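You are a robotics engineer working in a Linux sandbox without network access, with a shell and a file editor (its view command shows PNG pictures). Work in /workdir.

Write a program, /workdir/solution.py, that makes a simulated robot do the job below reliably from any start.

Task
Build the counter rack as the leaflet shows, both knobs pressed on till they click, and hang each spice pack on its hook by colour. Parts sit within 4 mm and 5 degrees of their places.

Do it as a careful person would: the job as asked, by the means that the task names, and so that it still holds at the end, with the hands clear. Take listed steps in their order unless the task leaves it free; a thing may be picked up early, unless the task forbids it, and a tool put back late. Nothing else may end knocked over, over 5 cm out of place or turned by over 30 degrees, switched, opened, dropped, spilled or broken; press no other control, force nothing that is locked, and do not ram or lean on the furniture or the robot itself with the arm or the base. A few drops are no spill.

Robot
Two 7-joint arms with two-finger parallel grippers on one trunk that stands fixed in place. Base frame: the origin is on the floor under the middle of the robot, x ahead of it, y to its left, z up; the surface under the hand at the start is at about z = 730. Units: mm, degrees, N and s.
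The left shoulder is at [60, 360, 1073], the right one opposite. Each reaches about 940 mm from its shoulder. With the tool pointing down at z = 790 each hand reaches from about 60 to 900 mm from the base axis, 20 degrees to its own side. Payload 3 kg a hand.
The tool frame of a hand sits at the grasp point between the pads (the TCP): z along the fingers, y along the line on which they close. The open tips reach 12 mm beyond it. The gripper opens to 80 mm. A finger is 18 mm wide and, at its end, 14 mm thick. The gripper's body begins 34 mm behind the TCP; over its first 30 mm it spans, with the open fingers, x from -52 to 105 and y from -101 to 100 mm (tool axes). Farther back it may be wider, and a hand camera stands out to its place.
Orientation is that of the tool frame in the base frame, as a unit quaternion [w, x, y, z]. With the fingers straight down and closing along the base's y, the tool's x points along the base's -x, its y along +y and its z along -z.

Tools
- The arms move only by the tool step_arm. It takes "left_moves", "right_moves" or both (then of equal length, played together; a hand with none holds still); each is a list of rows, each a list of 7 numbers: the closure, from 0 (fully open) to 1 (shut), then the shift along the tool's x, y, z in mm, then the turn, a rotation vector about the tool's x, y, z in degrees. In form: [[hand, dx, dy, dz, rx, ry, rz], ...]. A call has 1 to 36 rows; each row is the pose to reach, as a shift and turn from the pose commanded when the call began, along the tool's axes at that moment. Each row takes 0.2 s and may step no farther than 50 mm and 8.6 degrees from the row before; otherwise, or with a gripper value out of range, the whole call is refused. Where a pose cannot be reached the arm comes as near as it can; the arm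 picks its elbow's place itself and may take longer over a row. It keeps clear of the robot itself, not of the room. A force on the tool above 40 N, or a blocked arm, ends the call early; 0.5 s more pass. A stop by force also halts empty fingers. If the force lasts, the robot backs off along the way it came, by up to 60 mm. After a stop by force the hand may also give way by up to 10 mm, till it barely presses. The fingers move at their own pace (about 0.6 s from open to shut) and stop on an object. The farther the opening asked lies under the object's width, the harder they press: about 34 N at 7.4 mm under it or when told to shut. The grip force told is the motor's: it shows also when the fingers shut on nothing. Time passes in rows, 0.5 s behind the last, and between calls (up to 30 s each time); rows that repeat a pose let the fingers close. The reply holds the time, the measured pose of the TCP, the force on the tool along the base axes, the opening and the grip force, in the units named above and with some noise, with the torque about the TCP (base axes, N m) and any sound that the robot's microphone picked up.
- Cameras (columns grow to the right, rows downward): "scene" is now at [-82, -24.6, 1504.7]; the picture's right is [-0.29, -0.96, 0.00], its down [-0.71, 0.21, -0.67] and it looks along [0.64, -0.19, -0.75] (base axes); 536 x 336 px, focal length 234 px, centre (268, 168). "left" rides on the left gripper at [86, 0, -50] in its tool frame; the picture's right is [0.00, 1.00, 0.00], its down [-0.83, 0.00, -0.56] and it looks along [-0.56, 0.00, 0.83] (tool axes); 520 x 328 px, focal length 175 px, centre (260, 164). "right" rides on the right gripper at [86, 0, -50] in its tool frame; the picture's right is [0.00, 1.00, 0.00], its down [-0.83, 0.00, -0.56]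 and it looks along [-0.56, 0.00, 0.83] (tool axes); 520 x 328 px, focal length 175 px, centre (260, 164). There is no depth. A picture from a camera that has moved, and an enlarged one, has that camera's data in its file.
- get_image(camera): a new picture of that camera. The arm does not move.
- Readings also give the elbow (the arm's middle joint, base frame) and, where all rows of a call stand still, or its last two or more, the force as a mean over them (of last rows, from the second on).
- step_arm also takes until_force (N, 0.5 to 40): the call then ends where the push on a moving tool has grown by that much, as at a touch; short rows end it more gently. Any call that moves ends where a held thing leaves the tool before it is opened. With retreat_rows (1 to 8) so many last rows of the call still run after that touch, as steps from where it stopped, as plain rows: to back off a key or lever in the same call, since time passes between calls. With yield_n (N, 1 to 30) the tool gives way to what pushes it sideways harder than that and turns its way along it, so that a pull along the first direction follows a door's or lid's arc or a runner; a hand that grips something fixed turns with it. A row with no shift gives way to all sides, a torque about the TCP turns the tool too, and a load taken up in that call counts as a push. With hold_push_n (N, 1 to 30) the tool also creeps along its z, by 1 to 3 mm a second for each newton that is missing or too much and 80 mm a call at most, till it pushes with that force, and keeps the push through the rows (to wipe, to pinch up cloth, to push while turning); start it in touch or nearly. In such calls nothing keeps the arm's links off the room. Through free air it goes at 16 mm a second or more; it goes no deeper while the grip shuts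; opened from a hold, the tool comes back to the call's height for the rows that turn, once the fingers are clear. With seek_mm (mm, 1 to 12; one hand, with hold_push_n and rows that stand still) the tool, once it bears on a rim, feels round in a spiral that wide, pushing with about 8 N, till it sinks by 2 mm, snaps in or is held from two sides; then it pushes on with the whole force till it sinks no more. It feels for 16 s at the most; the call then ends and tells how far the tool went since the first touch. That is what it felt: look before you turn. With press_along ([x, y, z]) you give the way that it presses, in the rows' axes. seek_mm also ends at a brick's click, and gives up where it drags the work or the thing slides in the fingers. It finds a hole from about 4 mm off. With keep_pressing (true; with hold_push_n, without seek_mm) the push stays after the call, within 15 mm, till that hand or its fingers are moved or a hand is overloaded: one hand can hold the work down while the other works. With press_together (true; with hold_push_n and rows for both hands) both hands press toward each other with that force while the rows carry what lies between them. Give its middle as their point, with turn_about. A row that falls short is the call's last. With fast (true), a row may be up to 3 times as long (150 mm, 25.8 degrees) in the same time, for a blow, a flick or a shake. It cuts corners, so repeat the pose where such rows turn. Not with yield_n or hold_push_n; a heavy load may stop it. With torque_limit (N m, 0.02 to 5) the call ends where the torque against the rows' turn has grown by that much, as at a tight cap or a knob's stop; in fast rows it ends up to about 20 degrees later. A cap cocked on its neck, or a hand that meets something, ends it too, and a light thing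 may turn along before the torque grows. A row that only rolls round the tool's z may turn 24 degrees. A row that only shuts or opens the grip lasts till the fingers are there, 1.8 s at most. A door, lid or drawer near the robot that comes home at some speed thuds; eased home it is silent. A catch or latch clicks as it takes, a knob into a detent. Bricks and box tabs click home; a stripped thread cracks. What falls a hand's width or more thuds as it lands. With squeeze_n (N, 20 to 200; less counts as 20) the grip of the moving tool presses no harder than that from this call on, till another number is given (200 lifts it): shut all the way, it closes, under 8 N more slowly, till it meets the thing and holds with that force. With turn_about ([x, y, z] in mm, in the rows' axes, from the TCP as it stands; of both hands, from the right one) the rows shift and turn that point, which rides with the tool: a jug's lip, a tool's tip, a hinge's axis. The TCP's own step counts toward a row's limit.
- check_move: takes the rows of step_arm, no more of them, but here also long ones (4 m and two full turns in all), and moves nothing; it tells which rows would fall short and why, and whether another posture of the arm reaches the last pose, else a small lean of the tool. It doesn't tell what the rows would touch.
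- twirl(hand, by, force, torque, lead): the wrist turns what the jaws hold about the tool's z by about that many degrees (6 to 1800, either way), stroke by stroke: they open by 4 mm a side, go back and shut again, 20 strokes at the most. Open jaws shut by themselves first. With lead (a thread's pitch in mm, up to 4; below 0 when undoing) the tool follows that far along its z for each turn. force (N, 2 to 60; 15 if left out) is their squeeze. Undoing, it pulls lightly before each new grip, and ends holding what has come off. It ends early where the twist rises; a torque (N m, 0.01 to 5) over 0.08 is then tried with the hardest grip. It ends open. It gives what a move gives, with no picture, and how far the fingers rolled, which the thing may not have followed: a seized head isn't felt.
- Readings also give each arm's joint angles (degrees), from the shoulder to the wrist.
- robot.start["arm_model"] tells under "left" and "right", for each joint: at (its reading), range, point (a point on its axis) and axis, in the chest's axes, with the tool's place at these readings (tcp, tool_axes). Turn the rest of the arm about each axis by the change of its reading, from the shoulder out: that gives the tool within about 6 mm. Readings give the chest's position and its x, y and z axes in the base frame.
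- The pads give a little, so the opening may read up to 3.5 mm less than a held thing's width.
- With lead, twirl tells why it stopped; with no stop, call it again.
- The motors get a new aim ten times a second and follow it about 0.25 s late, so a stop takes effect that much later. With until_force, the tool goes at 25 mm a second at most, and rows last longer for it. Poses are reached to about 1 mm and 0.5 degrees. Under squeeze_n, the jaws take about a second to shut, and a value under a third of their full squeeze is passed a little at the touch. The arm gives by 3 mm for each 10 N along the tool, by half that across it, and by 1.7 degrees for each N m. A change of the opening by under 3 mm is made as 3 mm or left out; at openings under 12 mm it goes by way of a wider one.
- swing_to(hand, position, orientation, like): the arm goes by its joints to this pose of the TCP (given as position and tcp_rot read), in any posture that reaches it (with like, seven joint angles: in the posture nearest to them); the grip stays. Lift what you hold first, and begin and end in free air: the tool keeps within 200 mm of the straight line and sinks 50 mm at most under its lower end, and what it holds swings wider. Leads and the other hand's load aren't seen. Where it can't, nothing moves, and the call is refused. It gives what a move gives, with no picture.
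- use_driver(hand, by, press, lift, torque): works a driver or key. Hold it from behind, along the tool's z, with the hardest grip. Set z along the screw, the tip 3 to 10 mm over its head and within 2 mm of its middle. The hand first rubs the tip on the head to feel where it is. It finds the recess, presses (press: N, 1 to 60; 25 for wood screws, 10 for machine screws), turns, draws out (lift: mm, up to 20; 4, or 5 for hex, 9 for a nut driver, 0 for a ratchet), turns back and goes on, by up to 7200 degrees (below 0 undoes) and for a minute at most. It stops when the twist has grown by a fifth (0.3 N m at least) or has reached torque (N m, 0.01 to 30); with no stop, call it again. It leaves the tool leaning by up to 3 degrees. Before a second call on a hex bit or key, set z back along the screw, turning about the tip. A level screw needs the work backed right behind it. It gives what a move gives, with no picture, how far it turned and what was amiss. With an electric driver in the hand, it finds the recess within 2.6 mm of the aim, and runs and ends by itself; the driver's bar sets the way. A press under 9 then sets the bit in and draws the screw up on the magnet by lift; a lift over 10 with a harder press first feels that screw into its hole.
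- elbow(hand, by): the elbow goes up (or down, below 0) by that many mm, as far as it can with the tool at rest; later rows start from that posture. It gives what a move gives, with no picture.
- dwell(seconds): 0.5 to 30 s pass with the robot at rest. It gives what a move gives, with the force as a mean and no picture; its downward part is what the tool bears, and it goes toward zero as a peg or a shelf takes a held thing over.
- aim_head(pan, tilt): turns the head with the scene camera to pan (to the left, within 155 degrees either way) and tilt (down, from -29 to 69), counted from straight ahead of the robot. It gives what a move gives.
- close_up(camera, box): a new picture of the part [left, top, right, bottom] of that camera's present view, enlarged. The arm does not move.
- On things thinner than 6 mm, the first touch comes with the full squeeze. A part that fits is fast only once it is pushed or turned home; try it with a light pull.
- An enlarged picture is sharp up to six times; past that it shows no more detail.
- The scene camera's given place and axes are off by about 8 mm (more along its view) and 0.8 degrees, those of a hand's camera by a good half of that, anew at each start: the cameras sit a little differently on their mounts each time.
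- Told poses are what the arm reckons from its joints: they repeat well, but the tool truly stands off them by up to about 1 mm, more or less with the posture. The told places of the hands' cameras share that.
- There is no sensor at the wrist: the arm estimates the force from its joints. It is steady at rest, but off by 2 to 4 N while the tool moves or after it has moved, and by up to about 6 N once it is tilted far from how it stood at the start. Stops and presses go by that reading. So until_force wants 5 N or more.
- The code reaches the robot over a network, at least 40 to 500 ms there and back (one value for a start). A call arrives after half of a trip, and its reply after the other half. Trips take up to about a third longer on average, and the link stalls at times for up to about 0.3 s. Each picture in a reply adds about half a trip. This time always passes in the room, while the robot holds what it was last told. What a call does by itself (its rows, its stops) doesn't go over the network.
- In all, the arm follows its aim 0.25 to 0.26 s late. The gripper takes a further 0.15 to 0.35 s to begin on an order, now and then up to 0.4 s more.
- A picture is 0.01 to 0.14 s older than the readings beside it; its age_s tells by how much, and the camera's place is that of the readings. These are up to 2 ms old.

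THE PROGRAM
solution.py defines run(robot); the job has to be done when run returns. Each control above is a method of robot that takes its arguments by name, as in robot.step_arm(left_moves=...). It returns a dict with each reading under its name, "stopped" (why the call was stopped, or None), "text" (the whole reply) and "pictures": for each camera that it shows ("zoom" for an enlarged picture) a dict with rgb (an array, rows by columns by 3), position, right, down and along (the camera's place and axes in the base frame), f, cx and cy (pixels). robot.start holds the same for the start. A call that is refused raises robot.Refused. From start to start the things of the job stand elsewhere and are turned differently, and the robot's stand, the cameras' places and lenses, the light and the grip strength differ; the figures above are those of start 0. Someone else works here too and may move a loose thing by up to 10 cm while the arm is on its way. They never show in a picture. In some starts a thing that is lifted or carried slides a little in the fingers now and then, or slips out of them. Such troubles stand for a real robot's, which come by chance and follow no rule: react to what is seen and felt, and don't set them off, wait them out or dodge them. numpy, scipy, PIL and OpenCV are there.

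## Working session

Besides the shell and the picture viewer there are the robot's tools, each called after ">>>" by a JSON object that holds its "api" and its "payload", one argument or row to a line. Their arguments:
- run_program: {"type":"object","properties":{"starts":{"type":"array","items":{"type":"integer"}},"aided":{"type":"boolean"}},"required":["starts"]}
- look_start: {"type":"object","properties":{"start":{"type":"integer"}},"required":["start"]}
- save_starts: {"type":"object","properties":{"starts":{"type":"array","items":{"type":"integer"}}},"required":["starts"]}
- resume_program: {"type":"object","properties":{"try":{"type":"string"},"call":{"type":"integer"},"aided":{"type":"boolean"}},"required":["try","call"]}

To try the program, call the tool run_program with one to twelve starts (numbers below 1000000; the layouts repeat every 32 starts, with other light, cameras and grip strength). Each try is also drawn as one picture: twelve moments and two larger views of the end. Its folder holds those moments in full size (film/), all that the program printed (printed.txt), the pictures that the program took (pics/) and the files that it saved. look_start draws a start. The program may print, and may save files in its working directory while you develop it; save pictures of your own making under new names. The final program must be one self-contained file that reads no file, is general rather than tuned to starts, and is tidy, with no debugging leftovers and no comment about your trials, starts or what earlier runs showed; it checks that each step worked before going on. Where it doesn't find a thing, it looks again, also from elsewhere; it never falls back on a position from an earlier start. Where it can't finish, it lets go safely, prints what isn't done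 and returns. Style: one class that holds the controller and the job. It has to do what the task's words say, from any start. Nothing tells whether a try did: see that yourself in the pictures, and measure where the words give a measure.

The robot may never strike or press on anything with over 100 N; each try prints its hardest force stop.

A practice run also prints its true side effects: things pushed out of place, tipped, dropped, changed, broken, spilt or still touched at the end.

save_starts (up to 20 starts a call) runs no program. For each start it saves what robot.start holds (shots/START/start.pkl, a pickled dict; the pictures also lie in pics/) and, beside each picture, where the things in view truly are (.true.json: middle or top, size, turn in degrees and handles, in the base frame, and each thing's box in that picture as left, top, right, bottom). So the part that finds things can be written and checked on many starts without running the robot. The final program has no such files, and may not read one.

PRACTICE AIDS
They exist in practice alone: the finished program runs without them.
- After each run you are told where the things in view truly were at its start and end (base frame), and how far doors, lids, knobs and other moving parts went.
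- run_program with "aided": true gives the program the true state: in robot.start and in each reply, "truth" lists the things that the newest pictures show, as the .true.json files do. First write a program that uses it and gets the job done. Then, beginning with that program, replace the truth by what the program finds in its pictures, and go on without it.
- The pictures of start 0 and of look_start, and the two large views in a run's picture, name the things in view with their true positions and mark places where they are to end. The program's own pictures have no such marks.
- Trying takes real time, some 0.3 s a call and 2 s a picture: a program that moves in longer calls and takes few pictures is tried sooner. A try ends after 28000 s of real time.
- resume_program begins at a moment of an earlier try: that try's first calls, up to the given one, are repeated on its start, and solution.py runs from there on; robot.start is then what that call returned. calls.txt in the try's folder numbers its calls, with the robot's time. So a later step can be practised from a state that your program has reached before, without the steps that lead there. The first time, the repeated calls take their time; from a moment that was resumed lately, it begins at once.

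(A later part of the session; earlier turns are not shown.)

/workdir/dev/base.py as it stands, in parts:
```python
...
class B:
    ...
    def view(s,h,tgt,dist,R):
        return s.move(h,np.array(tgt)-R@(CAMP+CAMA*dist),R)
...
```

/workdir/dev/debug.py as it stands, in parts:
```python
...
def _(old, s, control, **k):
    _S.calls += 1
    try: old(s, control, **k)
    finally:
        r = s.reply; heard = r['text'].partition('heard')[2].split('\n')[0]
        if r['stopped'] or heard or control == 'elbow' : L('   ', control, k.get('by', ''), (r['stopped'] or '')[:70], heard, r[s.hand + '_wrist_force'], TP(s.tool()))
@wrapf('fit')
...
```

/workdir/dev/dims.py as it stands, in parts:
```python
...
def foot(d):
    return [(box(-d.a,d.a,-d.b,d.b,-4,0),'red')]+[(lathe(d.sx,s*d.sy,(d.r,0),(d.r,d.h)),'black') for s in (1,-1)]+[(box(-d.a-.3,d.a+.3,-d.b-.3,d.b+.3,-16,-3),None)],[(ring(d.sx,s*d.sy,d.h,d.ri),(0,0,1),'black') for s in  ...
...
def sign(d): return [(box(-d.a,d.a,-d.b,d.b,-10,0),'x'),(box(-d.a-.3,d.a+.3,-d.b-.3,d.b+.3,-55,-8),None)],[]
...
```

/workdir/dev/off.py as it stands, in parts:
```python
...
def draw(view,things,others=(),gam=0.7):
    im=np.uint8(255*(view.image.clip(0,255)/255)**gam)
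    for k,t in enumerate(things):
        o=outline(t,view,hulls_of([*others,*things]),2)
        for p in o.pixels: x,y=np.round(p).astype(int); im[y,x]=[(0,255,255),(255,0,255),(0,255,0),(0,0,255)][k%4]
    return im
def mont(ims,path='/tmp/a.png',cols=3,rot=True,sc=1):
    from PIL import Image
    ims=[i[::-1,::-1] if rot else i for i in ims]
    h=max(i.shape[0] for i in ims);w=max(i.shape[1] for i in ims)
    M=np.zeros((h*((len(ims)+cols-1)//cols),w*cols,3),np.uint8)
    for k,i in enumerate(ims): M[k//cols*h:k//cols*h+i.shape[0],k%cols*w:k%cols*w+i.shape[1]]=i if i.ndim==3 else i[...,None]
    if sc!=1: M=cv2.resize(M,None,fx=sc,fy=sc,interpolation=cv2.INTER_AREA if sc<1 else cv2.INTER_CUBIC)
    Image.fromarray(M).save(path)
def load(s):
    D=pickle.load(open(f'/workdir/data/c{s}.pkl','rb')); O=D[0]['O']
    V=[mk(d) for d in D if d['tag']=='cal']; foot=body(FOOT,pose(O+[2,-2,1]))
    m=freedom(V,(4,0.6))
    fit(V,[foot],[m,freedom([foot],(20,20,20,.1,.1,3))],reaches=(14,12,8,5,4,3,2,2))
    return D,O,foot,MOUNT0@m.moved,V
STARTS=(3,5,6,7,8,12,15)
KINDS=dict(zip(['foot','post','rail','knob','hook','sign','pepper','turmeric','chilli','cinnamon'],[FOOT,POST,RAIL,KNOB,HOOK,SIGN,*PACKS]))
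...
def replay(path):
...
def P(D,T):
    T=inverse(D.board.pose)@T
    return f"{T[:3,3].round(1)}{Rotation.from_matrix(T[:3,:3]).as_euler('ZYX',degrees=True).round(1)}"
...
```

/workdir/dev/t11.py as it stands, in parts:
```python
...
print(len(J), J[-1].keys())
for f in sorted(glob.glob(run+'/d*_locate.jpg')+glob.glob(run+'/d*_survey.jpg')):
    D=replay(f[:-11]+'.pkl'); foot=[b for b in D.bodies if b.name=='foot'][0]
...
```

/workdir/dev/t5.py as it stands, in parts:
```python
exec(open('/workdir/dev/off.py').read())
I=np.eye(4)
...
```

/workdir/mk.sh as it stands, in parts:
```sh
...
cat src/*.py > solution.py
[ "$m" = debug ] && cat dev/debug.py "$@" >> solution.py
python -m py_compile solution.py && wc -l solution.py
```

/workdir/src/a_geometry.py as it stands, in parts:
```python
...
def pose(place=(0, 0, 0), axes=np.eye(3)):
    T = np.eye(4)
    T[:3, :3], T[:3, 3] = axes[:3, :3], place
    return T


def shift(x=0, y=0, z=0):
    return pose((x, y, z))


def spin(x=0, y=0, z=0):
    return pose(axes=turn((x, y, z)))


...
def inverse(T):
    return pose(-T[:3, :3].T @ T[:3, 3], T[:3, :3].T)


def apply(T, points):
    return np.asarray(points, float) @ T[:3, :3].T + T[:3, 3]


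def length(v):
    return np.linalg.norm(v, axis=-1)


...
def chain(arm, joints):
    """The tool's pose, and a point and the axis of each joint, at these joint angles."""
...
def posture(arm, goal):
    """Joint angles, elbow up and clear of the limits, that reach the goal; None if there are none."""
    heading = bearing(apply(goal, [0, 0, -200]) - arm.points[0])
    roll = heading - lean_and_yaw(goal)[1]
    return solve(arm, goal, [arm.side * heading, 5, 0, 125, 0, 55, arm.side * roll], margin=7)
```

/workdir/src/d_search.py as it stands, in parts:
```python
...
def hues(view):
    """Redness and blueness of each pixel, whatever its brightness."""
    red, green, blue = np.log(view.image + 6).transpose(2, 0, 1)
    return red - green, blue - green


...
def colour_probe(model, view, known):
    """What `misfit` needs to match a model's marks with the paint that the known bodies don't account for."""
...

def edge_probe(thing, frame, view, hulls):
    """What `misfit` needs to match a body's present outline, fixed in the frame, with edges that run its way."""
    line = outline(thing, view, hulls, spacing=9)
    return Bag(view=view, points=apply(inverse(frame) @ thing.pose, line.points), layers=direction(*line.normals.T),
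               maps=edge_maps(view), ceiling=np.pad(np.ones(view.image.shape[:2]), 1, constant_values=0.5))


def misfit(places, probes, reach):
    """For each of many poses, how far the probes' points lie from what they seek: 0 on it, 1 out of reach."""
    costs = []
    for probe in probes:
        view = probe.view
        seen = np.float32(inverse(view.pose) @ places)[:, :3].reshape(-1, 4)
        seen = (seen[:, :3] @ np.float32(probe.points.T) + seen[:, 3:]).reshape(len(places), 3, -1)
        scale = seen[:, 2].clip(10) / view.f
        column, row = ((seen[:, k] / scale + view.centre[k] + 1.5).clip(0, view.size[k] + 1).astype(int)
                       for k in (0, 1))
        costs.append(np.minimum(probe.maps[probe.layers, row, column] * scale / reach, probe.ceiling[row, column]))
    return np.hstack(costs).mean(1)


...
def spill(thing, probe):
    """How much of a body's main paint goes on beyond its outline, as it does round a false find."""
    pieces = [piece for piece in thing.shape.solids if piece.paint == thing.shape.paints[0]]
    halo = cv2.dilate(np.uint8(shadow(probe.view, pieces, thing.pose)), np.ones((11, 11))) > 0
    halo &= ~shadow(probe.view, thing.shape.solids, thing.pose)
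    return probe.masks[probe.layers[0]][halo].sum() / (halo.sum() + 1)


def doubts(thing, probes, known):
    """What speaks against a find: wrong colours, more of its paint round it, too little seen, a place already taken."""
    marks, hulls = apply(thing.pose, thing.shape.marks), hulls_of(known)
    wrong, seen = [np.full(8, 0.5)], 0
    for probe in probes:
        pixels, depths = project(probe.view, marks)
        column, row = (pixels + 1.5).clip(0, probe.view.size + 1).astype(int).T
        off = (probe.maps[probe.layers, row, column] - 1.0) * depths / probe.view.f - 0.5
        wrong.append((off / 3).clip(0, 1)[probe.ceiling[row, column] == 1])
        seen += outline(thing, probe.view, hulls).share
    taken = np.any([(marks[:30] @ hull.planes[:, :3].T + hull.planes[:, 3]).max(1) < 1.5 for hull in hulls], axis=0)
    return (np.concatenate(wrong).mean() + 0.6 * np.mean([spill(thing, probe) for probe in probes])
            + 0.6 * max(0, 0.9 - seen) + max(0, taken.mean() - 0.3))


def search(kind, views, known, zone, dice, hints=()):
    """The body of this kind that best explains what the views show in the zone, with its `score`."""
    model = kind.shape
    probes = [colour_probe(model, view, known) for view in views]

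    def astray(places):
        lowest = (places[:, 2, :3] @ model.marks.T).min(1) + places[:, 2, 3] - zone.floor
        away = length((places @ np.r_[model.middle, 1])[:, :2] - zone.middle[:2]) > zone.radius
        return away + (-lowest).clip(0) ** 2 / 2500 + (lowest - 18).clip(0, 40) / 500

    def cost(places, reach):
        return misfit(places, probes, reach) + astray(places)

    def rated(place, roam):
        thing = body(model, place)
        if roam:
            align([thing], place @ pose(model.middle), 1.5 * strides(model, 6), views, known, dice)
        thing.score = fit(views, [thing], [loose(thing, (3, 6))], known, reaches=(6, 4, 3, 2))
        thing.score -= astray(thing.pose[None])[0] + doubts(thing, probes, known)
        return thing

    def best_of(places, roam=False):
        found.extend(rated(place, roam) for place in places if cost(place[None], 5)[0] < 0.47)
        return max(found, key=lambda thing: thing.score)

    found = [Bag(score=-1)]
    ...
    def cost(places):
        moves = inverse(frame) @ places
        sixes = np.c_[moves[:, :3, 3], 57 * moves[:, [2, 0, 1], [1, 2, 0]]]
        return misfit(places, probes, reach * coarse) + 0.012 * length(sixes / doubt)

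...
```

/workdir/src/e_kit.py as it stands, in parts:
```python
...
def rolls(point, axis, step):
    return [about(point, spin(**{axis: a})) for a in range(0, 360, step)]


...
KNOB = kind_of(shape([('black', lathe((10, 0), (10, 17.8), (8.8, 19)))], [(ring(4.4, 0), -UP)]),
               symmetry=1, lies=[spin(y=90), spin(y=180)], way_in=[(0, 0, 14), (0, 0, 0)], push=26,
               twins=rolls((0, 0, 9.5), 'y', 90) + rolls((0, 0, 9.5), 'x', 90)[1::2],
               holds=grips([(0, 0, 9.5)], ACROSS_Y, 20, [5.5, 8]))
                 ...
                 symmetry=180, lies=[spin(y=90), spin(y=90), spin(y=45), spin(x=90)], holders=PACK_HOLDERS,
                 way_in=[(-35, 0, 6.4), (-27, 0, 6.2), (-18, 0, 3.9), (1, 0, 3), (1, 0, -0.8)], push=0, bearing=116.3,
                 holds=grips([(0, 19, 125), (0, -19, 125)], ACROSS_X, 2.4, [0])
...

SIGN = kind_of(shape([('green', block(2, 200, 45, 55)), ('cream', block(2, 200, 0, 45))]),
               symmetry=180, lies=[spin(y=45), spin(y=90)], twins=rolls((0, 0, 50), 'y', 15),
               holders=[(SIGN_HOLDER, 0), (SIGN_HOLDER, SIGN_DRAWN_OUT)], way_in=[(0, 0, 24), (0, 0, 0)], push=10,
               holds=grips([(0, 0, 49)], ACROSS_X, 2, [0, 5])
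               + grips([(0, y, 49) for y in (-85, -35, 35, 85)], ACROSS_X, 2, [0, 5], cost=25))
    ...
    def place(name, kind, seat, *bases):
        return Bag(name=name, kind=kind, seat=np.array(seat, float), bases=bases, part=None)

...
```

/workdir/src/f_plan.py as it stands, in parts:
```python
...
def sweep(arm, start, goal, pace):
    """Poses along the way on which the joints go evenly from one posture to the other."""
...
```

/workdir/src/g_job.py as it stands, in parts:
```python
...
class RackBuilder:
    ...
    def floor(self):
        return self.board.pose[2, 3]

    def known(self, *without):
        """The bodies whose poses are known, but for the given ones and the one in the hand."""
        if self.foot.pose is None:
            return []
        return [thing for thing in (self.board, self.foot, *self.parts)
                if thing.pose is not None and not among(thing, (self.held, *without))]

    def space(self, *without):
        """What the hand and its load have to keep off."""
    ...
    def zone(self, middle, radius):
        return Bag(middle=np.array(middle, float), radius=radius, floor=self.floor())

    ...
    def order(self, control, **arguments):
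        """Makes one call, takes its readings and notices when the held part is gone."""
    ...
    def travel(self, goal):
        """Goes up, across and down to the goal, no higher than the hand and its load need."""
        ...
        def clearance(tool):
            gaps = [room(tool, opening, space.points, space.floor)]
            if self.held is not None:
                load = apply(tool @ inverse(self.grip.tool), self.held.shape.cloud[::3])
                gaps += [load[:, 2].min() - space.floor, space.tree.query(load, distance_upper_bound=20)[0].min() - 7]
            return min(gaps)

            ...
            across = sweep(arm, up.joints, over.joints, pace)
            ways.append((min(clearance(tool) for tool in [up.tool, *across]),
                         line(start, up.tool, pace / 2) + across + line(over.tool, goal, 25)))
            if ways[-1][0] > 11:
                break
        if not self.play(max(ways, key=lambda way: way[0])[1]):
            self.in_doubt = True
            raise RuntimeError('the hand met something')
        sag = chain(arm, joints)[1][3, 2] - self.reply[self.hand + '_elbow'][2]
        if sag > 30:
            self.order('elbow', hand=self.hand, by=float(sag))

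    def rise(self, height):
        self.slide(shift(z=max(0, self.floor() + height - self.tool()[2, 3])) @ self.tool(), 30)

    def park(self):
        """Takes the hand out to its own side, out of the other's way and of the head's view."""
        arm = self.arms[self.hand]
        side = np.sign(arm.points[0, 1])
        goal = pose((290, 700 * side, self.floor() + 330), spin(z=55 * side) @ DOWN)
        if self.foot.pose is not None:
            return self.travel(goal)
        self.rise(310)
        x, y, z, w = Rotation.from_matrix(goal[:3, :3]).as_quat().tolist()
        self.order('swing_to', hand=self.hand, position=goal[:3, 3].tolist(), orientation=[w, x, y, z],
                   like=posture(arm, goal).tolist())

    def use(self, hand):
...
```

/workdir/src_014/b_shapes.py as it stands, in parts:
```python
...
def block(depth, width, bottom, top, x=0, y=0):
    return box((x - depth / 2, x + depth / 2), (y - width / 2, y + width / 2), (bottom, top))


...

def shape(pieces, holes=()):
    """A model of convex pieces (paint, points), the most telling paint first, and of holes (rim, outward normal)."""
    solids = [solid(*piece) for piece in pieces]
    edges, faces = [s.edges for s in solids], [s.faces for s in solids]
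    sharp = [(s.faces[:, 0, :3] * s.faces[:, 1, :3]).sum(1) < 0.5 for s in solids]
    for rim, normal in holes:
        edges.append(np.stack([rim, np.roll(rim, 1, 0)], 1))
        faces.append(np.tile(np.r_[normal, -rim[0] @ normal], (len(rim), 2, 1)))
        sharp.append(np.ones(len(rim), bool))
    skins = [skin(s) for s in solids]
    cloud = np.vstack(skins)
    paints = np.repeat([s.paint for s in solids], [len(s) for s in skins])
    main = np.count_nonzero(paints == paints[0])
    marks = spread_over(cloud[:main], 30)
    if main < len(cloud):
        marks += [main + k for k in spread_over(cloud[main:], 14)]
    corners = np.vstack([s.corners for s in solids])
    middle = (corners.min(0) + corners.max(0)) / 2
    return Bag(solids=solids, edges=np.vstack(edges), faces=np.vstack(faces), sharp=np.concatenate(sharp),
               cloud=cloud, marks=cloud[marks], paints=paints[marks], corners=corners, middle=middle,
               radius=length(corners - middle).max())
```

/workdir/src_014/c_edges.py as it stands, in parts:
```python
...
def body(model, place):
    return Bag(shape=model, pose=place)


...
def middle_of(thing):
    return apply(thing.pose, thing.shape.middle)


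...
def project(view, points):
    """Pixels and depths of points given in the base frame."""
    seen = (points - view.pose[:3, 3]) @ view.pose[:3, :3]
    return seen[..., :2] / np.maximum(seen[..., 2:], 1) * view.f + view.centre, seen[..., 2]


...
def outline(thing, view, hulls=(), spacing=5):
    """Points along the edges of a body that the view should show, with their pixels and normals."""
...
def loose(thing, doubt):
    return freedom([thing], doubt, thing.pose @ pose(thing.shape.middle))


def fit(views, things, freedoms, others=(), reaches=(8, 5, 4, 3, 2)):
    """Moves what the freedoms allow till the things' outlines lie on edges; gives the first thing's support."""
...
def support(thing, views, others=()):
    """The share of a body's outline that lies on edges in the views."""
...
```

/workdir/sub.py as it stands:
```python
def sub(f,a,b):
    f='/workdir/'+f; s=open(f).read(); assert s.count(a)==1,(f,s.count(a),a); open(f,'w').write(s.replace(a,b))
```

View /tmp/a.png

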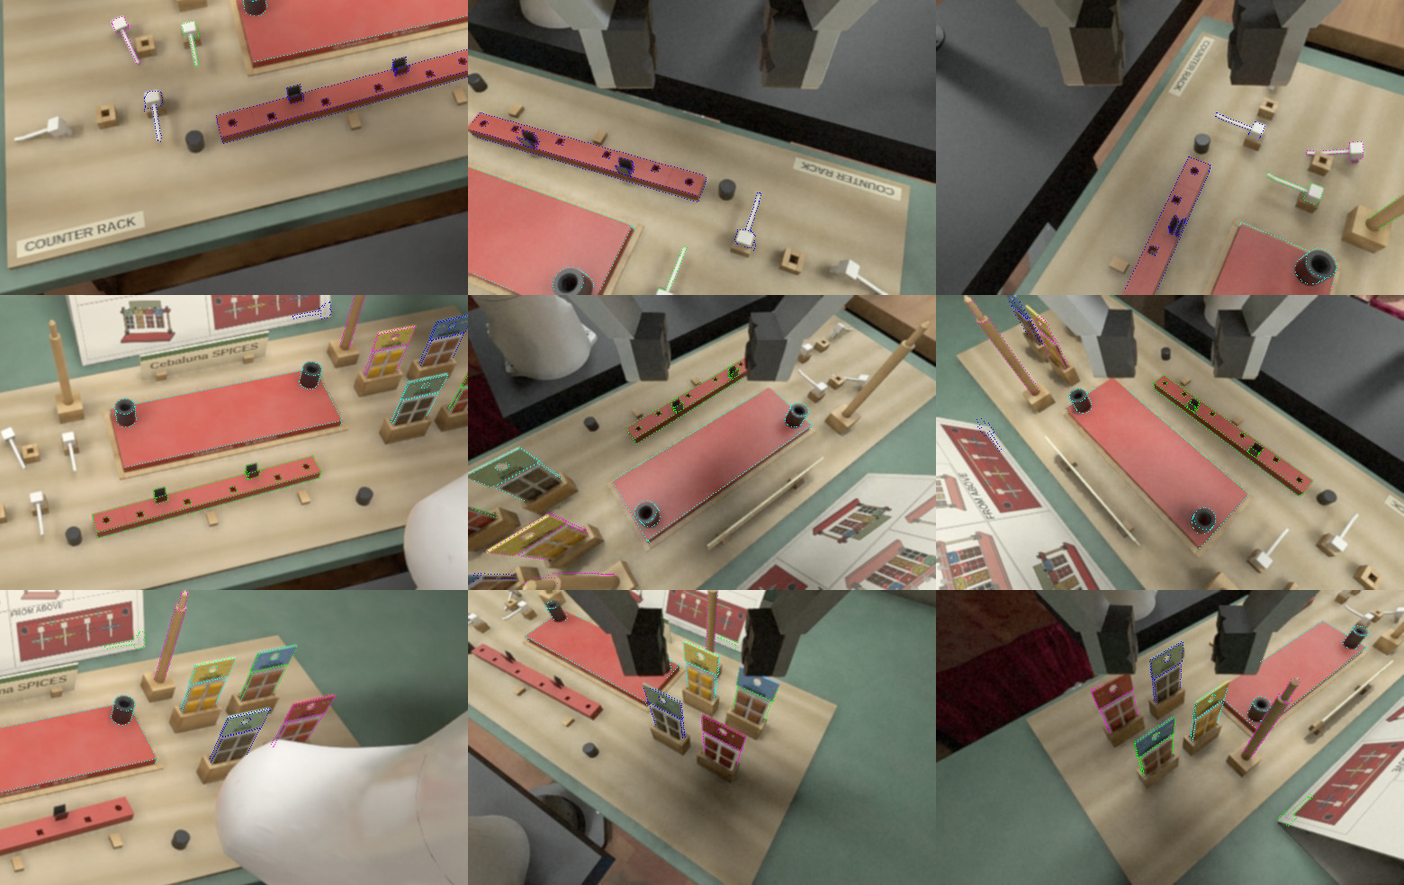

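```bash
cd /workdir/dev && cat t8.py; cat > t16.py <<'E'
from off import *
import off
ims=[]
for n in ('d004','d002'):
    D=replay(f'../runs/016_start15/{n}.pkl')
    for v in D.views:
        im=v.rgb.copy()//2
        for k,c in dict(black=(255,0,255),green=(0,255,0),white=(255,255,255)).items(): im[v.paints[k]]=c
        ims.append(im)
    for kind,h in ((KNOB,shift(-134,243,0)),(SIGN,shift(107.5,0,0))):
        probes=[colour_probe(kind.shape,v,D.bodies) for v in D.views]
        t=body(kind.shape,D.board.pose@h); print(n,'cost',misfit(t.pose[None],probes,5)); q=fit(D.views,[t],[loose(t,(3,6))],D.bodies,reaches=(6,4,3,2)); print(q,P(D,t.pose),doubts(t,probes,D.bodies),[misfit(t.pose[None],[p],5) for p in probes])
        for v in D.views:
            c,r=project(v,apply(t.pose,[0,0,17 if kind is KNOB else 50]))[0].round().astype(int)
            if 0<c<520 and 0<r<328: print('  ',v.camera,v.image[r,c],np.array([h[r,c] for h in hues(v)])-D.tints[v.camera])
mont(ims,rot=False,sc=.8)
E
python t16.py
```

```text
from off import *
COL=dict(film=(90,60,90),cream=(120,120,100),black=(0,0,0),wood=(255,140,0),white=(255,255,255),red=(255,0,0),green=(0,200,0),yellow=(255,255,0),blue=(0,80,255))
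ims=[]
for f in sys.argv[1:]:
    D=replay(f)
    for v in D.views:
        im=np.full(v.image.shape,60,np.uint8)
        for p,c in COL.items(): im[v.paints[p]]=c
        ims.append(im if v.camera=='scene' else im[::-1,::-1])
mont(ims,rot=False)
d004 cost [0.1]
0.970873786407767 [-134.3  242.5   -1.3][-3.8  0.4  0.1] 0.04614040783036591 [array([0.09]), array([0.1]), array([0.08])]
   scene [44.06 43.3  41.8 ] [-0.12  0.26]
   right [47.35 48.24 46.93] [-0.13  0.25]
   right [79.35 82.32 81.  ] [-0.15  0.26]
d004 cost [0.5]
0.0 [107.5   0.    0. ][0. 0. 0.] 1.04 [array([0.5]), array([0.5]), array([0.5])]
d002 cost [0.24]
0.9569377990430623 [-133.9  242.9   -1.6][ 0.2 -1.5  0.4] 0.06281265776886345 [array([0.08]), array([0.5]), array([0.1])]
   scene [54.99 54.67 52.96] [-0.13  0.26]
   right [33.92 32.68 28.99] [-0.08  0.17]
   right [52.49 53.73 53.5 ] [-0.13  0.27]
d002 cost [0.48]
0.9261077354243173 [107.2   0.   -1. ][-0.   1.2 -0. ] 0.4570334161772435 [array([0.21]), array([0.61]), array([0.59])]
   scene [72.56 85.75 51.3 ] [-0.29 -0.18]
   right [170.03 162.66 131.6 ] [-0.07  0.07]
   right [218.47 211.79 176.52] [-0.08  0.1 ]
```

View /tmp/a.png

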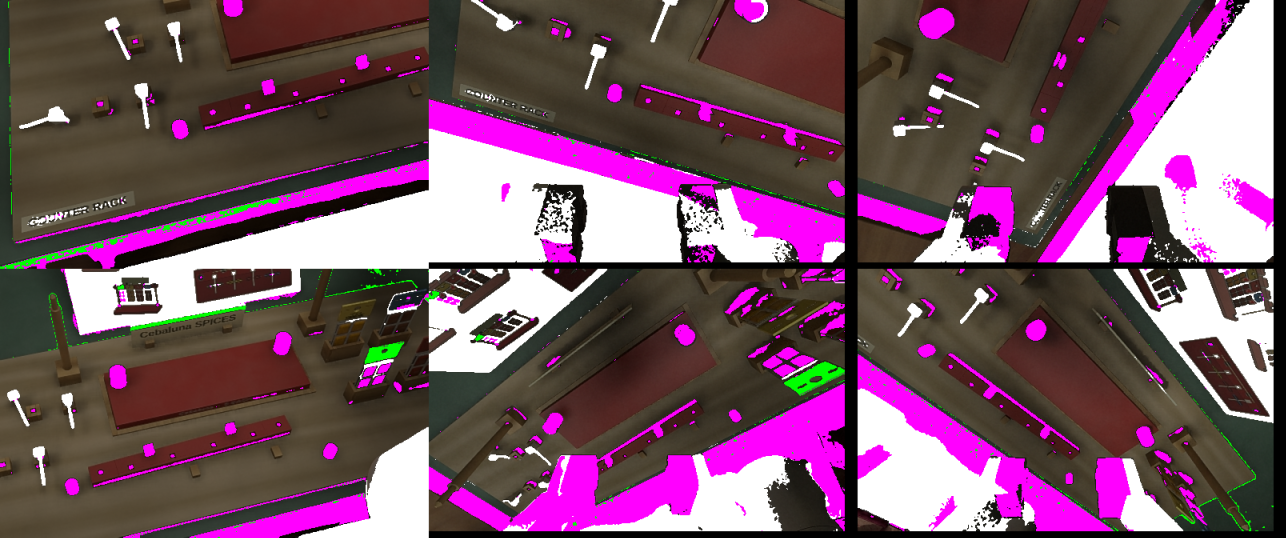

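```bash
cd /workdir && python - <<'E'
from sub import sub
f='src/d_search.py'
sub(f,'''def edge_probe(thing''','''def crowding(model, probes, zone):
    """Gives the function that tells, for many poses, how much of the picture round them has the model's main paint."""
    def density(probe):
        span = int(5 * model.radius * probe.view.f / length(zone.middle - probe.view.pose[:3, 3])) + 1
        return np.pad(cv2.blur(np.float32(probe.masks[probe.layers[0]]), (span, span)), 1)

    def crowded(places):
        middles, shares = (places @ np.r_[model.middle, 1])[:, :3], []
        for probe, share in zip(probes, densities):
            column, row = padded_pixels(probe.view, middles)
            shares.append(share[row, column])
        return np.mean(shares, axis=0)

    densities = [density(probe) for probe in probes]
    return crowded


def padded_pixels(view, points):
    """Columns and rows of points in a map with a border."""
    return (project(view, points)[0] + 1.5).clip(0, view.size + 1).astype(int).T


def edge_probe(thing''')
sub(f,'''        pixels, depths = project(probe.view, marks)
        column, row = (pixels + 1.5).clip(0, probe.view.size + 1).astype(int).T
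        off = (probe.maps[probe.layers, row, column] - 1.0) * depths / probe.view.f - 0.5
        wrong.append((off / 3).clip(0, 1)[probe.ceiling[row, column] == 1])
        seen += outline(thing, probe.view, hulls).share
''','''        view = probe.view
        column, row = padded_pixels(view, marks)
        off = (probe.maps[probe.layers, row, column] - 1.0) * project(view, marks)[1] / view.f - 0.5
        in_front = apply(inverse(thing.pose), view.pose[:3, 3])[0] < -40
        if in_front or not thing.shape.one_sided:
            wrong.append((off / 3).clip(0, 1)[(probe.ceiling[row, column] == 1) | (np.abs(off) < 2)])
        seen += outline(thing, view, hulls).share
''')
sub(f,'''        found.extend(rated(place, roam) for place in places if cost(place[None], 5)[0] < 0.47)
''','''        found.extend(rated(place, roam) for place in places
                     if misfit(place[None], probes, 5)[0] + astray(place[None])[0] < 0.47 + 0.15 * model.one_sided)
''')
sub(f,"        return misfit(places, probes, reach) + astray(places)\n","        return misfit(places, probes, reach) + astray(places) + 0.8 * crowded(places)\n")
sub(f,'''    probes = [colour_probe(model, view, known) for view in views]

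''','''    probes = [colour_probe(model, view, known) for view in views]
    crowded = crowding(model, probes, zone)

''')
sub(f,'''        away = length((places @ np.r_[model.middle, 1])[:, :2] - zone.middle[:2]) > zone.radius
''','''        middles = places @ np.r_[model.middle, 1]
        away = (length(middles[:, :2] - zone.middle[:2]) > zone.radius) | (middles @ zone.behind > 0)
''')
sub('src/b_shapes.py','def shape(pieces, holes=()):\n    """A model of convex pieces (paint, points), the most telling paint first, and of holes (rim, outward normal)."""',
 'def shape(pieces, holes=(), one_sided=False):\n    """A model of convex pieces (paint, points), the most telling paint first, and of holes (rim, outward normal).\n\n    A one-sided model shows its paints only to the front.\n    """')
sub('src/b_shapes.py',"               radius=length(corners - middle).max())\n","               radius=length(corners - middle).max(), one_sided=one_sided)\n")
f='src/e_kit.py'
sub(f,"('cream', block(2, 200, 0, 45))]),\n               symmetry=180, lies=[spin(y=45), spin(y=90)], twins=rolls((0, 0, 50), 'y', 15),",
 "('cream', block(2, 200, 0, 45))], one_sided=True),\n               lies=[spin(y=45), spin(y=90)], twins=rolls((0, 0, 50), 'y', 15) + [spin(z=180)],")
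sub(f,"(1, 0, 3), (1, 0, -0.8)]","(0, 0, 3), (0, 0, 0)]")
f='src/g_job.py'
sub(f,"radius=radius, floor=self.floor())","radius=radius, floor=self.floor(),\n                   behind=inverse(self.board.pose @ shift(x=150))[0])")
sub(f,'''        sag = chain(arm, joints)[1][3, 2] - self.reply[self.hand + '_elbow'][2]
        if sag > 30:
            self.order('elbow', hand=self.hand, by=float(sag))
''','''        drifted = np.array(self.reply[self.hand + '_joint angles'])
        if np.abs(drifted - joints).max() > (30 if self.held is None else 75):
            if min(clearance(tool) for tool in sweep(arm, drifted, joints, 20)) > 12:
                with suppress(self.robot.Refused):
                    self.swing(goal)

    def swing(self, goal):
        """Goes to the goal by the joints, which also brings the arm back into its usual posture."""
        x, y, z, w = Rotation.from_matrix(goal[:3, :3]).as_quat().tolist()
        self.order('swing_to', hand=self.hand, position=goal[:3, 3].tolist(), orientation=[w, x, y, z],
                   like=posture(self.arms[self.hand], goal).tolist())
''')
sub(f,'''        arm = self.arms[self.hand]
        side = np.sign(arm.points[0, 1])
''','''        side = np.sign(self.arms[self.hand].points[0, 1])
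''')
sub(f,'''        if self.foot.pose is not None:
            return self.travel(goal)
        self.rise(310)
        x, y, z, w = Rotation.from_matrix(goal[:3, :3]).as_quat().tolist()
        self.order('swing_to', hand=self.hand, position=goal[:3, 3].tolist(), orientation=[w, x, y, z],
                   like=posture(arm, goal).tolist())
''','''        if self.foot.pose is None:
            self.rise(310)
            self.swing(goal)
        else:
            self.travel(goal)
''')
sub('dev/off.py',"    return D\n","    if hasattr(D,'zone'): D.zone.behind=inverse(D.board.pose@shift(x=150))[0]\n    return D\n")
sub('dev/debug.py',"or control == 'elbow' ","")
E
cd dev; cat t6.py t7.py
```

```text
from off import *
for r in sys.argv[1:]:
  for f in sorted(glob.glob(r+'/d*_locate.jpg')):
    D=replay(f.replace('_locate.jpg','.pkl')); k=KINDS[D.kind]
    for v in D.views:
        if v.camera!='scene': v.doubt=(.7,.06)
    t=search(k,D.views,D.bodies,D.zone,np.random.default_rng(0),[D.hint])
    print(f[-15:-11],D.kind,round(t.score,2),end='; ')
  print()
from off import *
for f in sys.argv[1:]:
    D=replay(f); K=list(D.bodies); print(f[-8:])
    for n,k in sorted(KINDS.items(),key=lambda x:-len(x[1].shape.cloud))[1:]:
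        while True:
            t=search(k,D.views,K,D.zone,np.random.default_rng(0),[D.board.pose@shift(*h) for h in k.holders])
            if t.score>.15: print('  ',n,round(t.score,2),P(D,t.pose))
            if t.score<.5: break
            K.append(t)
```

```bash
cd /workdir/dev && cat > t7.py <<'E'
from off import *
N=dict(post=2,knob=2,hook=4)
for r in sys.argv[1:]:
    K=None; out=[]
    for f in sorted(glob.glob(r+'/d*_survey.jpg'))[:3]:
        D=replay(f.replace('_survey.jpg','.pkl')); K=K or list(D.bodies)
        for n,k in sorted(KINDS.items(),key=lambda x:-len(x[1].shape.cloud))[1:]:
            while sum(b.shape is k.shape for b in K)<N.get(n,1):
                t=search(k,D.views,K,D.zone,np.random.default_rng(0),[D.board.pose@shift(*h) for h in k.holders])
                if t.score>.25: out.append(f'{n[:4]} {t.score*100:.0f}'+(P(D,t.pose).replace('  ',' ') if t.score<.58 else ''))
                if t.score<.5: break
                K.append(t)
    print(r[-8:],len(K)-2,'; '.join(out),flush=True)
E
(python t7.py ../runs/016_start{0,7,8,15} > /tmp/o1 &  python t7.py ../runs/014_start{3,5,6} > /tmp/o2; wait; cat /tmp/o1 /tmp/o2; python t6.py ../runs/016_start{0,8} > /tmp/o1 & python t6.py ../runs/014_start{5,6} >/tmp/o2; wait; cat /tmp/o1 /tmp/o2)
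```

```text
6_start0 14 pepp 64; turm 72; chil 67; cinn 75; sign 28[ 90.4 -128.3  24.8][174.5 24.  -9.3]; post 81; post 28[-98.2  6.3 86.5][ 27.3 24.8 119.2]; knob 87; rail 78; sign 80; post 48[-54.8 168.1  1.4][-179.8  65.8 -89.4]; hook 74; knob 49[-147.2 -144.5  -6.6][ 72.5 -16.2 -37.3]; post 83; hook 70; hook 66; hook 56[-25.6 409.2 28.7][-25.4 -19.9 178.5]; knob 92
6_start7 14 pepp 69; turm 73; chil 63; cinn 68; sign 46[107.3 -83.4 35.1][176.7 40.7 -5.5]; post 81; post 59; knob 50[ -48.7 -293.9  9.9][176.3 24.6 15.3]; rail 77; sign 80; hook 59; hook 82; hook 76; hook 70; knob 91
6_start8 13 pepp 62; turm 67; chil 66; cinn 65; post 72; knob 42[-203.3 -225.6  4.3][-158.4  13.1 -56.4]; rail 75; sign 80; post 53[ -54.8 -162.2  -0.3][ -0.3 68.8 -90. ]; hook 38[ 159.5 -139.5  17.1][ -49.3  29.5 -122. ]; knob 40[-148.2 -71.3  -2.8][-26.5 44.1 11.4]; hook 72; hook 54[-39.4 312.2 23.5][ -0.6 -36.5  1.9]; hook 50[-110.5 388.1  14.2][-108.4 -20.9  17.2]; hook 55[-162.6 329.4  18.3][ 74.6 -21.8 59.6]; knob 52[-228.6 267.2  3.5][-92.9 33.9 -64.5]
_start15 14 pepp 64; turm 68; chil 67; cinn 74; post 84; post 51[ -66. -145.2  23.5][ 6.4 35.7 -83.9]; knob 88; knob 31[ -45.8 -291.3  17.1][ 7.7 29.4 1.8]; rail 78; sign 78; hook 69; hook 75; hook 68; hook 59; knob 91
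4_start3 14 pepp 62; turm 66; chil 64; cinn 71; sign 38[105.9 -94.4 39.6][173.2 45.3 -7.5]; post 79; knob 80; knob 26[ -41.8 -282.5  16.6][15.5 -2.2 -3.2]; rail 72; sign 71; knob 81; post 79; hook 73; hook 67; hook 65; hook 58[-49.3 217.3 25.9][-172.7 -16.5  0.5]
4_start5 14 pepp 64; turm 65; chil 65; cinn 69; post 80; post 55[ -66.9 -152.  18.6][ -25.3  73.8 -111.4]; knob 88; rail 80; sign 79; hook 27[ 11.7 243.8 17.7][ 96.  20.7 -46.6]; knob 35[-104.6 -151.6  -9.6][155.7 10.9 -22.9]; hook 77; hook 70; hook 77; hook 69; knob 87
4_start6 14 pepp 63; turm 66; chil 63; cinn 67; post 74; post 53[-61.8 46.3  8.1][-10.2 78.  79.6]; knob 69; rail 73; sign 77; hook 65; hook 68; hook 68; hook 59; knob 64
d004 sign 0.77; d006 post 0.82; d012 post 0.81; d017 rail 0.85; d022 knob 0.82; d033 knob 0.82; d039 hook 0.69; d044 hook 0.67; d049 hook 0.6; d054 hook 0.53; d059 pepper 0.7; d071 pepper 0.51; d072 pepper 0.53; d074 pepper 0.5; d076 pepper 0.5; d080 turmeric 0.72; d089 turmeric 0.72; d095 chilli 0.72; d100 cinnamon 0.68; d105 sign 0.65; d106 sign 0.69; d108 sign 0.71; 
d004 sign 0.74; d006 post 0.83; d011 post 0.81; d016 rail 0.73; d022 knob 0.91; d030 knob 0.77; d037 hook 0.65; d042 hook 0.61; d048 hook 0.66; d050 hook 0.62; d052 hook 0.63; d060 hook -0.05; d064 hook 0.46; d069 pepper 0.63; d074 turmeric 0.68; d086 turmeric 0.52; d148 turmeric 0.09; d177 turmeric 0.13; 
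d004 post 0.83; d009 post 0.82; d014 rail 0.77; d019 knob 0.91; d028 knob 0.92; d033 knob 0.71; d034 hook 0.72; d039 hook 0.61; d044 hook 0.65; d049 hook -0.24; d055 hook 0.5; d060 pepper 0.64; d067 pepper -0.07; d069 pepper 0.71; d071 pepper 0.38; d076 pepper 0.54; d077 pepper 0.55; d082 pepper 0.27; d083 pepper 0.65; 
d004 post 0.79; d011 post 0.81; d018 rail 0.75; d023 knob 0.92; d032 knob 0.87; d037 knob 0.67; d038 hook 0.66; d043 hook 0.55; d056 hook 0.47; d058 hook 0.63; d061 hook 0.57; d063 hook 0.69; d066 hook 0.47; d068 hook 0.7; 
```

```bash
cd /workdir && sed -n '/draw_out/,/survey d003/p' runs/016_start8/log.txt | grep "knob\|hook" | cut -c1-100;  sed -n '/===== hook 3/,/survey d08[0-9]/p' runs/016_start8/log.txt | grep -v "travel\|elbow\|step_arm\|knob\| 4 free" | cut -c1-170 | head -70
```

```text
  97 c33   search knob 0.54 [-202.8 -231.8  0.2][119.7 -10.8 -2.1]
  97 c33 survey d001 [ -45. -270.   20.] missing ['post', 'rail', 'knob', 'hook', 'hook', 'hook', 'h
 117 c38 survey d002 [-45.   0.  20.] missing ['post', 'knob', 'hook', 'hook', 'hook', 'hook']
 133 c43   search hook 0.70 [-10.6 262.7  9.3][ 33.9  0.1 -100.3]
 134 c43   search hook 0.55 [-39.6 312.1 22.5][ -0.9 -35.3  5. ]
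 134 c43   search hook 0.49 [-110.4 388.1  14.2][-108.5 -20.8  18.2]
 135 c43 survey d003 [-45. 290.  20.] missing ['knob', 'hook', 'hook']
 674 c285 ===== hook 3
 684 c290   search hook 0.67 [-10.3 262.5  8.1][ 33.3  0.5 -90.7]
 684 c290 locate d048 hook
 685 c290 plan seat inf 0.4s
 689 c290 plan lay 248 4.7s right w 4 [-44.3 248.6  14.3] y33 l[-1.  0.] 22 34 -> [-185.   227.5   28.3] y49 l[-1. 28.] 14 158
 697 c292   measure d049 0.90 [] 1 free [ 1.   1.5  0.1  0.2 -0.1  0.9] base 
 702 c297   grip 3.3 [-1.7, -1.5, 1.0] [ 24.  36.   5. 121.  -9.  24.   2.]
 716 c302 ===== hook 3
 726 c307   search hook 0.62 [-170.5 247.4  7.7][ 50.9 -0.1 -90.4]
 726 c307 locate d050 hook
 727 c307 plan seat inf 0.6s
 733 c307 plan lay 146 6.5s right w 14 [-184.7  258.9   18.6] y141 l[-29. -35.] 32 56 -> [-183.2  381.2   33.9] y-135 l[-25.  25.] 24 50
 744 c309   measure d051 0.92 [] 1 free [ 0.5 -0.2  0.  -1.2 -0.3 -0. ] base 
 749 c313   grip 13.2 [-2.4, 0.9, 0.2] [ 42.  30.   9. 134. -77.  53. -22.]
 769 c318 ===== hook 3
 781 c323   search hook 0.63 [-184.4 374.8  13.5][140.1 -21.7 -1.5]
 781 c323 locate d052 hook
 781 c323 plan seat 72 0.8s right w 16 [-178.   369.    25.6] y-40 l[15. 16.] 34 19 -> [ 19.8 -31.6 194.4] y-180 l[-0. -0.] 26 43
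 792 c327   measure d053 0.87 [] 2 free [ 0.4 -0.2 -0.   0.1  1.9  0.2] base 
 797 c331   grip 15.5 [-1.7, -0.8, 1.9] [ 27.  34.  17. 124.  29.  30.  56.]
 814 c336   measure d054 0.86 [86, 84, 85] 2 hand [ 0.3  0.2 -0.7 -0.1 -0.6  0.1] base [-0.1 -0.6  0.1 -0.1 -0.1 -0.2]
 821 c340   measure d055 0.93 [93, 92, 93] 2 hand [-0.3  0.   0.3  0.2 -0.   0. ] base [-0.4 -0.6  0.1 -0.   0.  -0.1]
 831 c345   press True 6.0 from [ 0.5 -0.  16.9] to [0.4 0.2 0.4] [-2.6, -1.5, 1.8]
 836 c349   measure d056 0.92 [] 2 free [-0.6 -0.4 -0.4  0.1 -0.9  0.1] base [-0.7 -1.   0.  -0.1  0.1 -0.2]
 836 c349   offset hook 3 0.17 [ 0.1  0.   0.1 -0.1 -0.7  0.4]
 836 c349 ===== hook 4
 845 c354   search hook 0.21 [-286.6 -241.7  25.3][151.1 39.3 -59.1]
 845 c354 survey d057 [ -45. -270.   20.] missing ['hook']
 854 c359 survey d058 [-45.   0.  20.] missing ['hook']
 864 c364   search hook 0.45 [-122.1 387.6  25.9][-51.4 38.6 -79.2]
 864 c364 survey d059 [-45. 290.  20.] missing ['hook']
 873 c369   search hook 0.44 [-205.8 341.1  1. ][ 5.2 57.3 93.3]
 882 c374 locate d060 hook
 883 c374 survey d061 [-160.  200.   20.] missing ['hook']
 892 c379 survey d062 [ 50. 200.  20.] missing ['hook']
 903 c384   search hook 0.71 [-111.9 387.5  14.8][-108.4 -22.1  -1.3]
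 903 c384 survey d063 [-160.  400.   20.] missing []
 911 c389   search hook 0.46 [-112.5 387.9  14. ][-107.4 -22.6  -0.7]
 911 c389 locate d064 hook
 912 c389 plan seat 70 0.7s right w 16 [-109.7  396.2   26.1] y72 l[-21.   8.] 34 16 -> [ 19.9 -95.6 194.3] y-180 l[-0. -0.] 26 45
 919 c392   measure d065 0.84 [] 2 free [ 0.5  0.4 -0.1 -0.4 -0.3 -0. ] base 
 923 c395   grip 15.2 [-2.4, -0.6, -0.3] [ 58.  48. -12.  93.   0.  62. -25.]
 939 c399   measure d066 0.88 [88, 88, 87] 2 hand [ 0.2  0.2 -0.4  0.4 -0.1  0.2] base [-1.2 -0.6 -0.2  0.   0.  -0.1]
 949 c405   measure d067 0.86 [86, 86, 86] 2 hand [-0.1  0.1  0.2  0.4  0.1 -0. ] base [-1.1 -0.5  0.1 -0.  -0.  -0.1]
 961 c410   press True 6.0 from [-0.2 -0.3 17.3] to [ 1.2 -0.2  0.2] [-1.4, -1.1, 1.7]
 967 c414   measure d068 0.88 [] 2 free [-0.8 -0.7  0.2  2.2  0.1  0.1] base [-0.8 -1.2  0.4 -0.1 -0.  -0.2]
 967 c414   offset hook 4 0.43 [ 0.3 -0.2  0.   2.1 -0.3  0.1]
 967 c414 ===== green pack
 975 c419   search pepper 0.65 [ -86.5 -237.2  -0.2][-0.4 -0.8 1.1]
 975 c419 locate d069 pepper
 976 c419 plan seat 50 0.3s right w 2.4 [ -88.4 -258.5  124.4] y90 l[ 1. -1.] 20.4 9 -> [ -3.4  77.5 195.8] y90 l[0. 0.] 12.4 40
 980 c422   measure d070 0.78 [] 2 free [-0.8 -3.4 -0.  -0.4  0.3  0.5] base 
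 984 c426   grip 2.0 [-1.4, -0.9, 0.8] [   1.   15.  -27.  136.   14.   31. -128.]
 997 c430   measure d071 0.75 [73, 75, 66] 2 hand [-3.   0.2 -0.4  0.3  0.3 -0.2] base [ 0.4 -0.5 -0.3 -0.4  0.3  0.5]
1005 c435   measure d072 0.75 [72, 75, 61] 2 hand [-0.2  0.2  0.4 -0.2 -0.3  0.5] base [-0.  -0.2 -0.2 -0.1  0.1  0.3]
1015 c440   thread True [-0.4  0.2  0.3] [-1.3, -1.3, 0.9]
1019 c444   measure d073 0.69 [] 2 free [-1.2 -0.5 -0.7 -1.  -0.4  0.3] base [-2.7 -0.2 -2.3 -0.7 -4.5  0.2]
1019 c444   offset green pack 0.58 [ 2.3 -0.1  0.9 -0.8 -0.7  0.5]
1019 c444 ===== yellow pack
1028 c449   search turmeric 0.64 [  1.3 -240.7  -0.1][-0.2 0.2 0.2]
1028 c449 locate d074 turmeric
1028 c449 plan seat 53 0.2s right w 2.4 [   1.5 -260.3  124.8] y90 l[0. 0.] 20.4 9 -> [ -3.4  13.4 195.6] y90 l[0. 0.] 12.4 44
1033 c452   measure d075 0.76 [] 2 free [ 1.1 -0.3  0.1 -0.8 -1.  -0. ] base 
1038 c457   grip 2.0 [-2.3, -2.0, 1.5] [  -3.   25.  -20.  120.   14.   36. -123.]
1051 c461   measure d076 0.76 [76, 76, 66] 2 hand [-1.4  0.2 -0.3 -0.1 -1.3 -0.1] base [-0.9  0.4 -0.2 -0.1 -1.1  0.3]
1056 c464   measure d077 0.78 [78, 77, 62] 2 hand [ 0.4  0.  -0.3 -0.   0.1  0.1] base [-1.6  0.1  0.  -0.1 -0.8  0.3]
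1061 c465   thread True [ 0.4 -0.1 -0.5] [-2.2, -0.4, 0.7]
1067 c469   measure d078 0.72 [] 2 free [ 0.3  0.8  0.  -0.2 -1.2  0.5] base [-3.3  0.8 -0.5 -0.5 -2.1 -1.5]
1067 c469   offset yellow pack 0.87 [ 3.5 -0.1 -0.8 -0.3 -1.   0.4]
1079 c476   offset yellow pack 1.06 [ 4.2 -0.2 -0.3 -0.6 -1.4 -0.3]
```

```bash
cd /workdir/dev && cat > t17.py <<'E'
from off import *
ims=[]
for f in sys.argv[1:]:
    D=replay('../runs/'+f+'.pkl'); k=KINDS[D.kind]
    t=search(k,D.views,D.bodies,D.zone,np.random.default_rng(0),[D.hint])
    pr=[colour_probe(k.shape,v,D.bodies) for v in D.views]
    print(f,D.kind,round(t.score,2),P(D,t.pose),P(D,D.hint),'sup',np.round([support(t,[v],D.bodies) for v in D.views],2),'dbt',round(doubts(t,pr,D.bodies),2),'spill',np.round([spill(t,p) for p in pr],2),'mis',np.round([misfit(t.pose[None],[p],3)[0] for p in pr],2))
    for v,p in zip(D.views,pr):
        im=draw(v,[t],D.bodies); m=p.masks[p.layers[0]]; im[m,1]=im[m,1]//2
        c,r=project(v,middle_of(t))[0].astype(int); c=np.clip(c,130,390); r=np.clip(r,130,198)
        ims.append(im[r-130:r+130,c-130:c+130])
mont(ims,cols=6,rot=False)
E
python t17.py 016_start8/d064 016_start0/d054 014_start6/d066 014_start6/d056 016_start8/d086 016_start8/d148 016_start0/d071 014_start6/d043
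```

```text
016_start8/d064 hook 0.46 [-112.5  387.9   14. ][-107.4  -22.7   -0.8] [-111.9  387.5   14.8][-108.4  -22.1   -1.3] sup [0.55 0.53 0.52] dbt 0.26 spill [0. 0. 0.] mis [0.31 0.4  0.33]
016_start0/d054 hook 0.53 [-20.9 406.4  12.6][-25.4 -22.5  -0. ] [-25.8 409.2  28.4][-25.4 -19.6 179.3] sup [0.24 0.82 0.46] dbt 0.23 spill [0.02 0.   0.  ] mis [0.3  0.46 0.13]
014_start6/d066 hook 0.47 [-52.8 368.2  12.4][115.2 -22.6  -1. ] [-49.4 368.5  13.9][114.7 -22.2   0.4] sup [0.64 0.53 0.84] dbt 0.21 spill [0.   0.02 0.  ] mis [0.14 0.48 0.26]
014_start6/d056 hook 0.47 [ 22.9  32.5 177.8][-0.7  2.3 -0.6] [ 18.8  33.7 179.9][0.1 3.2 0.8] sup [0.89 0.71 0.62] dbt 0.25 spill [0.14 0.1  0.  ] mis [0.1  0.25 0.28]
016_start8/d086 turmeric 0.52 [-0.5 32.4 69. ][-0.4 -1.6  0.2] [ 2.3 31.5 70.3][-0.3 -1.4 -0.6] sup [0.69 0.74 0.63] dbt 0.11 spill [0. 0. 0.] mis [0.22 0.34 0.49]
016_start8/d148 turmeric 0.09 [48.5 11.3 13.7][2.6 2.9 2.4] [56.7 10.8 14.5][-179.    -3.    -1.3] sup [0.53 0.05 0.33] dbt 0.25 spill [0.24 0.   0.  ] mis [0.24 0.5  0.5 ]
016_start0/d071 pepper 0.51 [-0.9 94.8 68.9][-179.     0.6    0.4] [ 1.1 94.6 70. ][-179.1    0.8    0.4] sup [0.65 0.71 0.73] dbt 0.13 spill [0. 0. 0.] mis [0.17 0.32 0.34]
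014_start6/d043 hook 0.55 [-32.9 279.2  13. ][15.8 -4.4 -0.5] [-31.8 281.1  25.9][ 16.6 -17.4   6.8] sup [0.69 0.82 0.74] dbt 0.28 spill [0. 0. 0.] mis [0.22 0.31 0.41]
```

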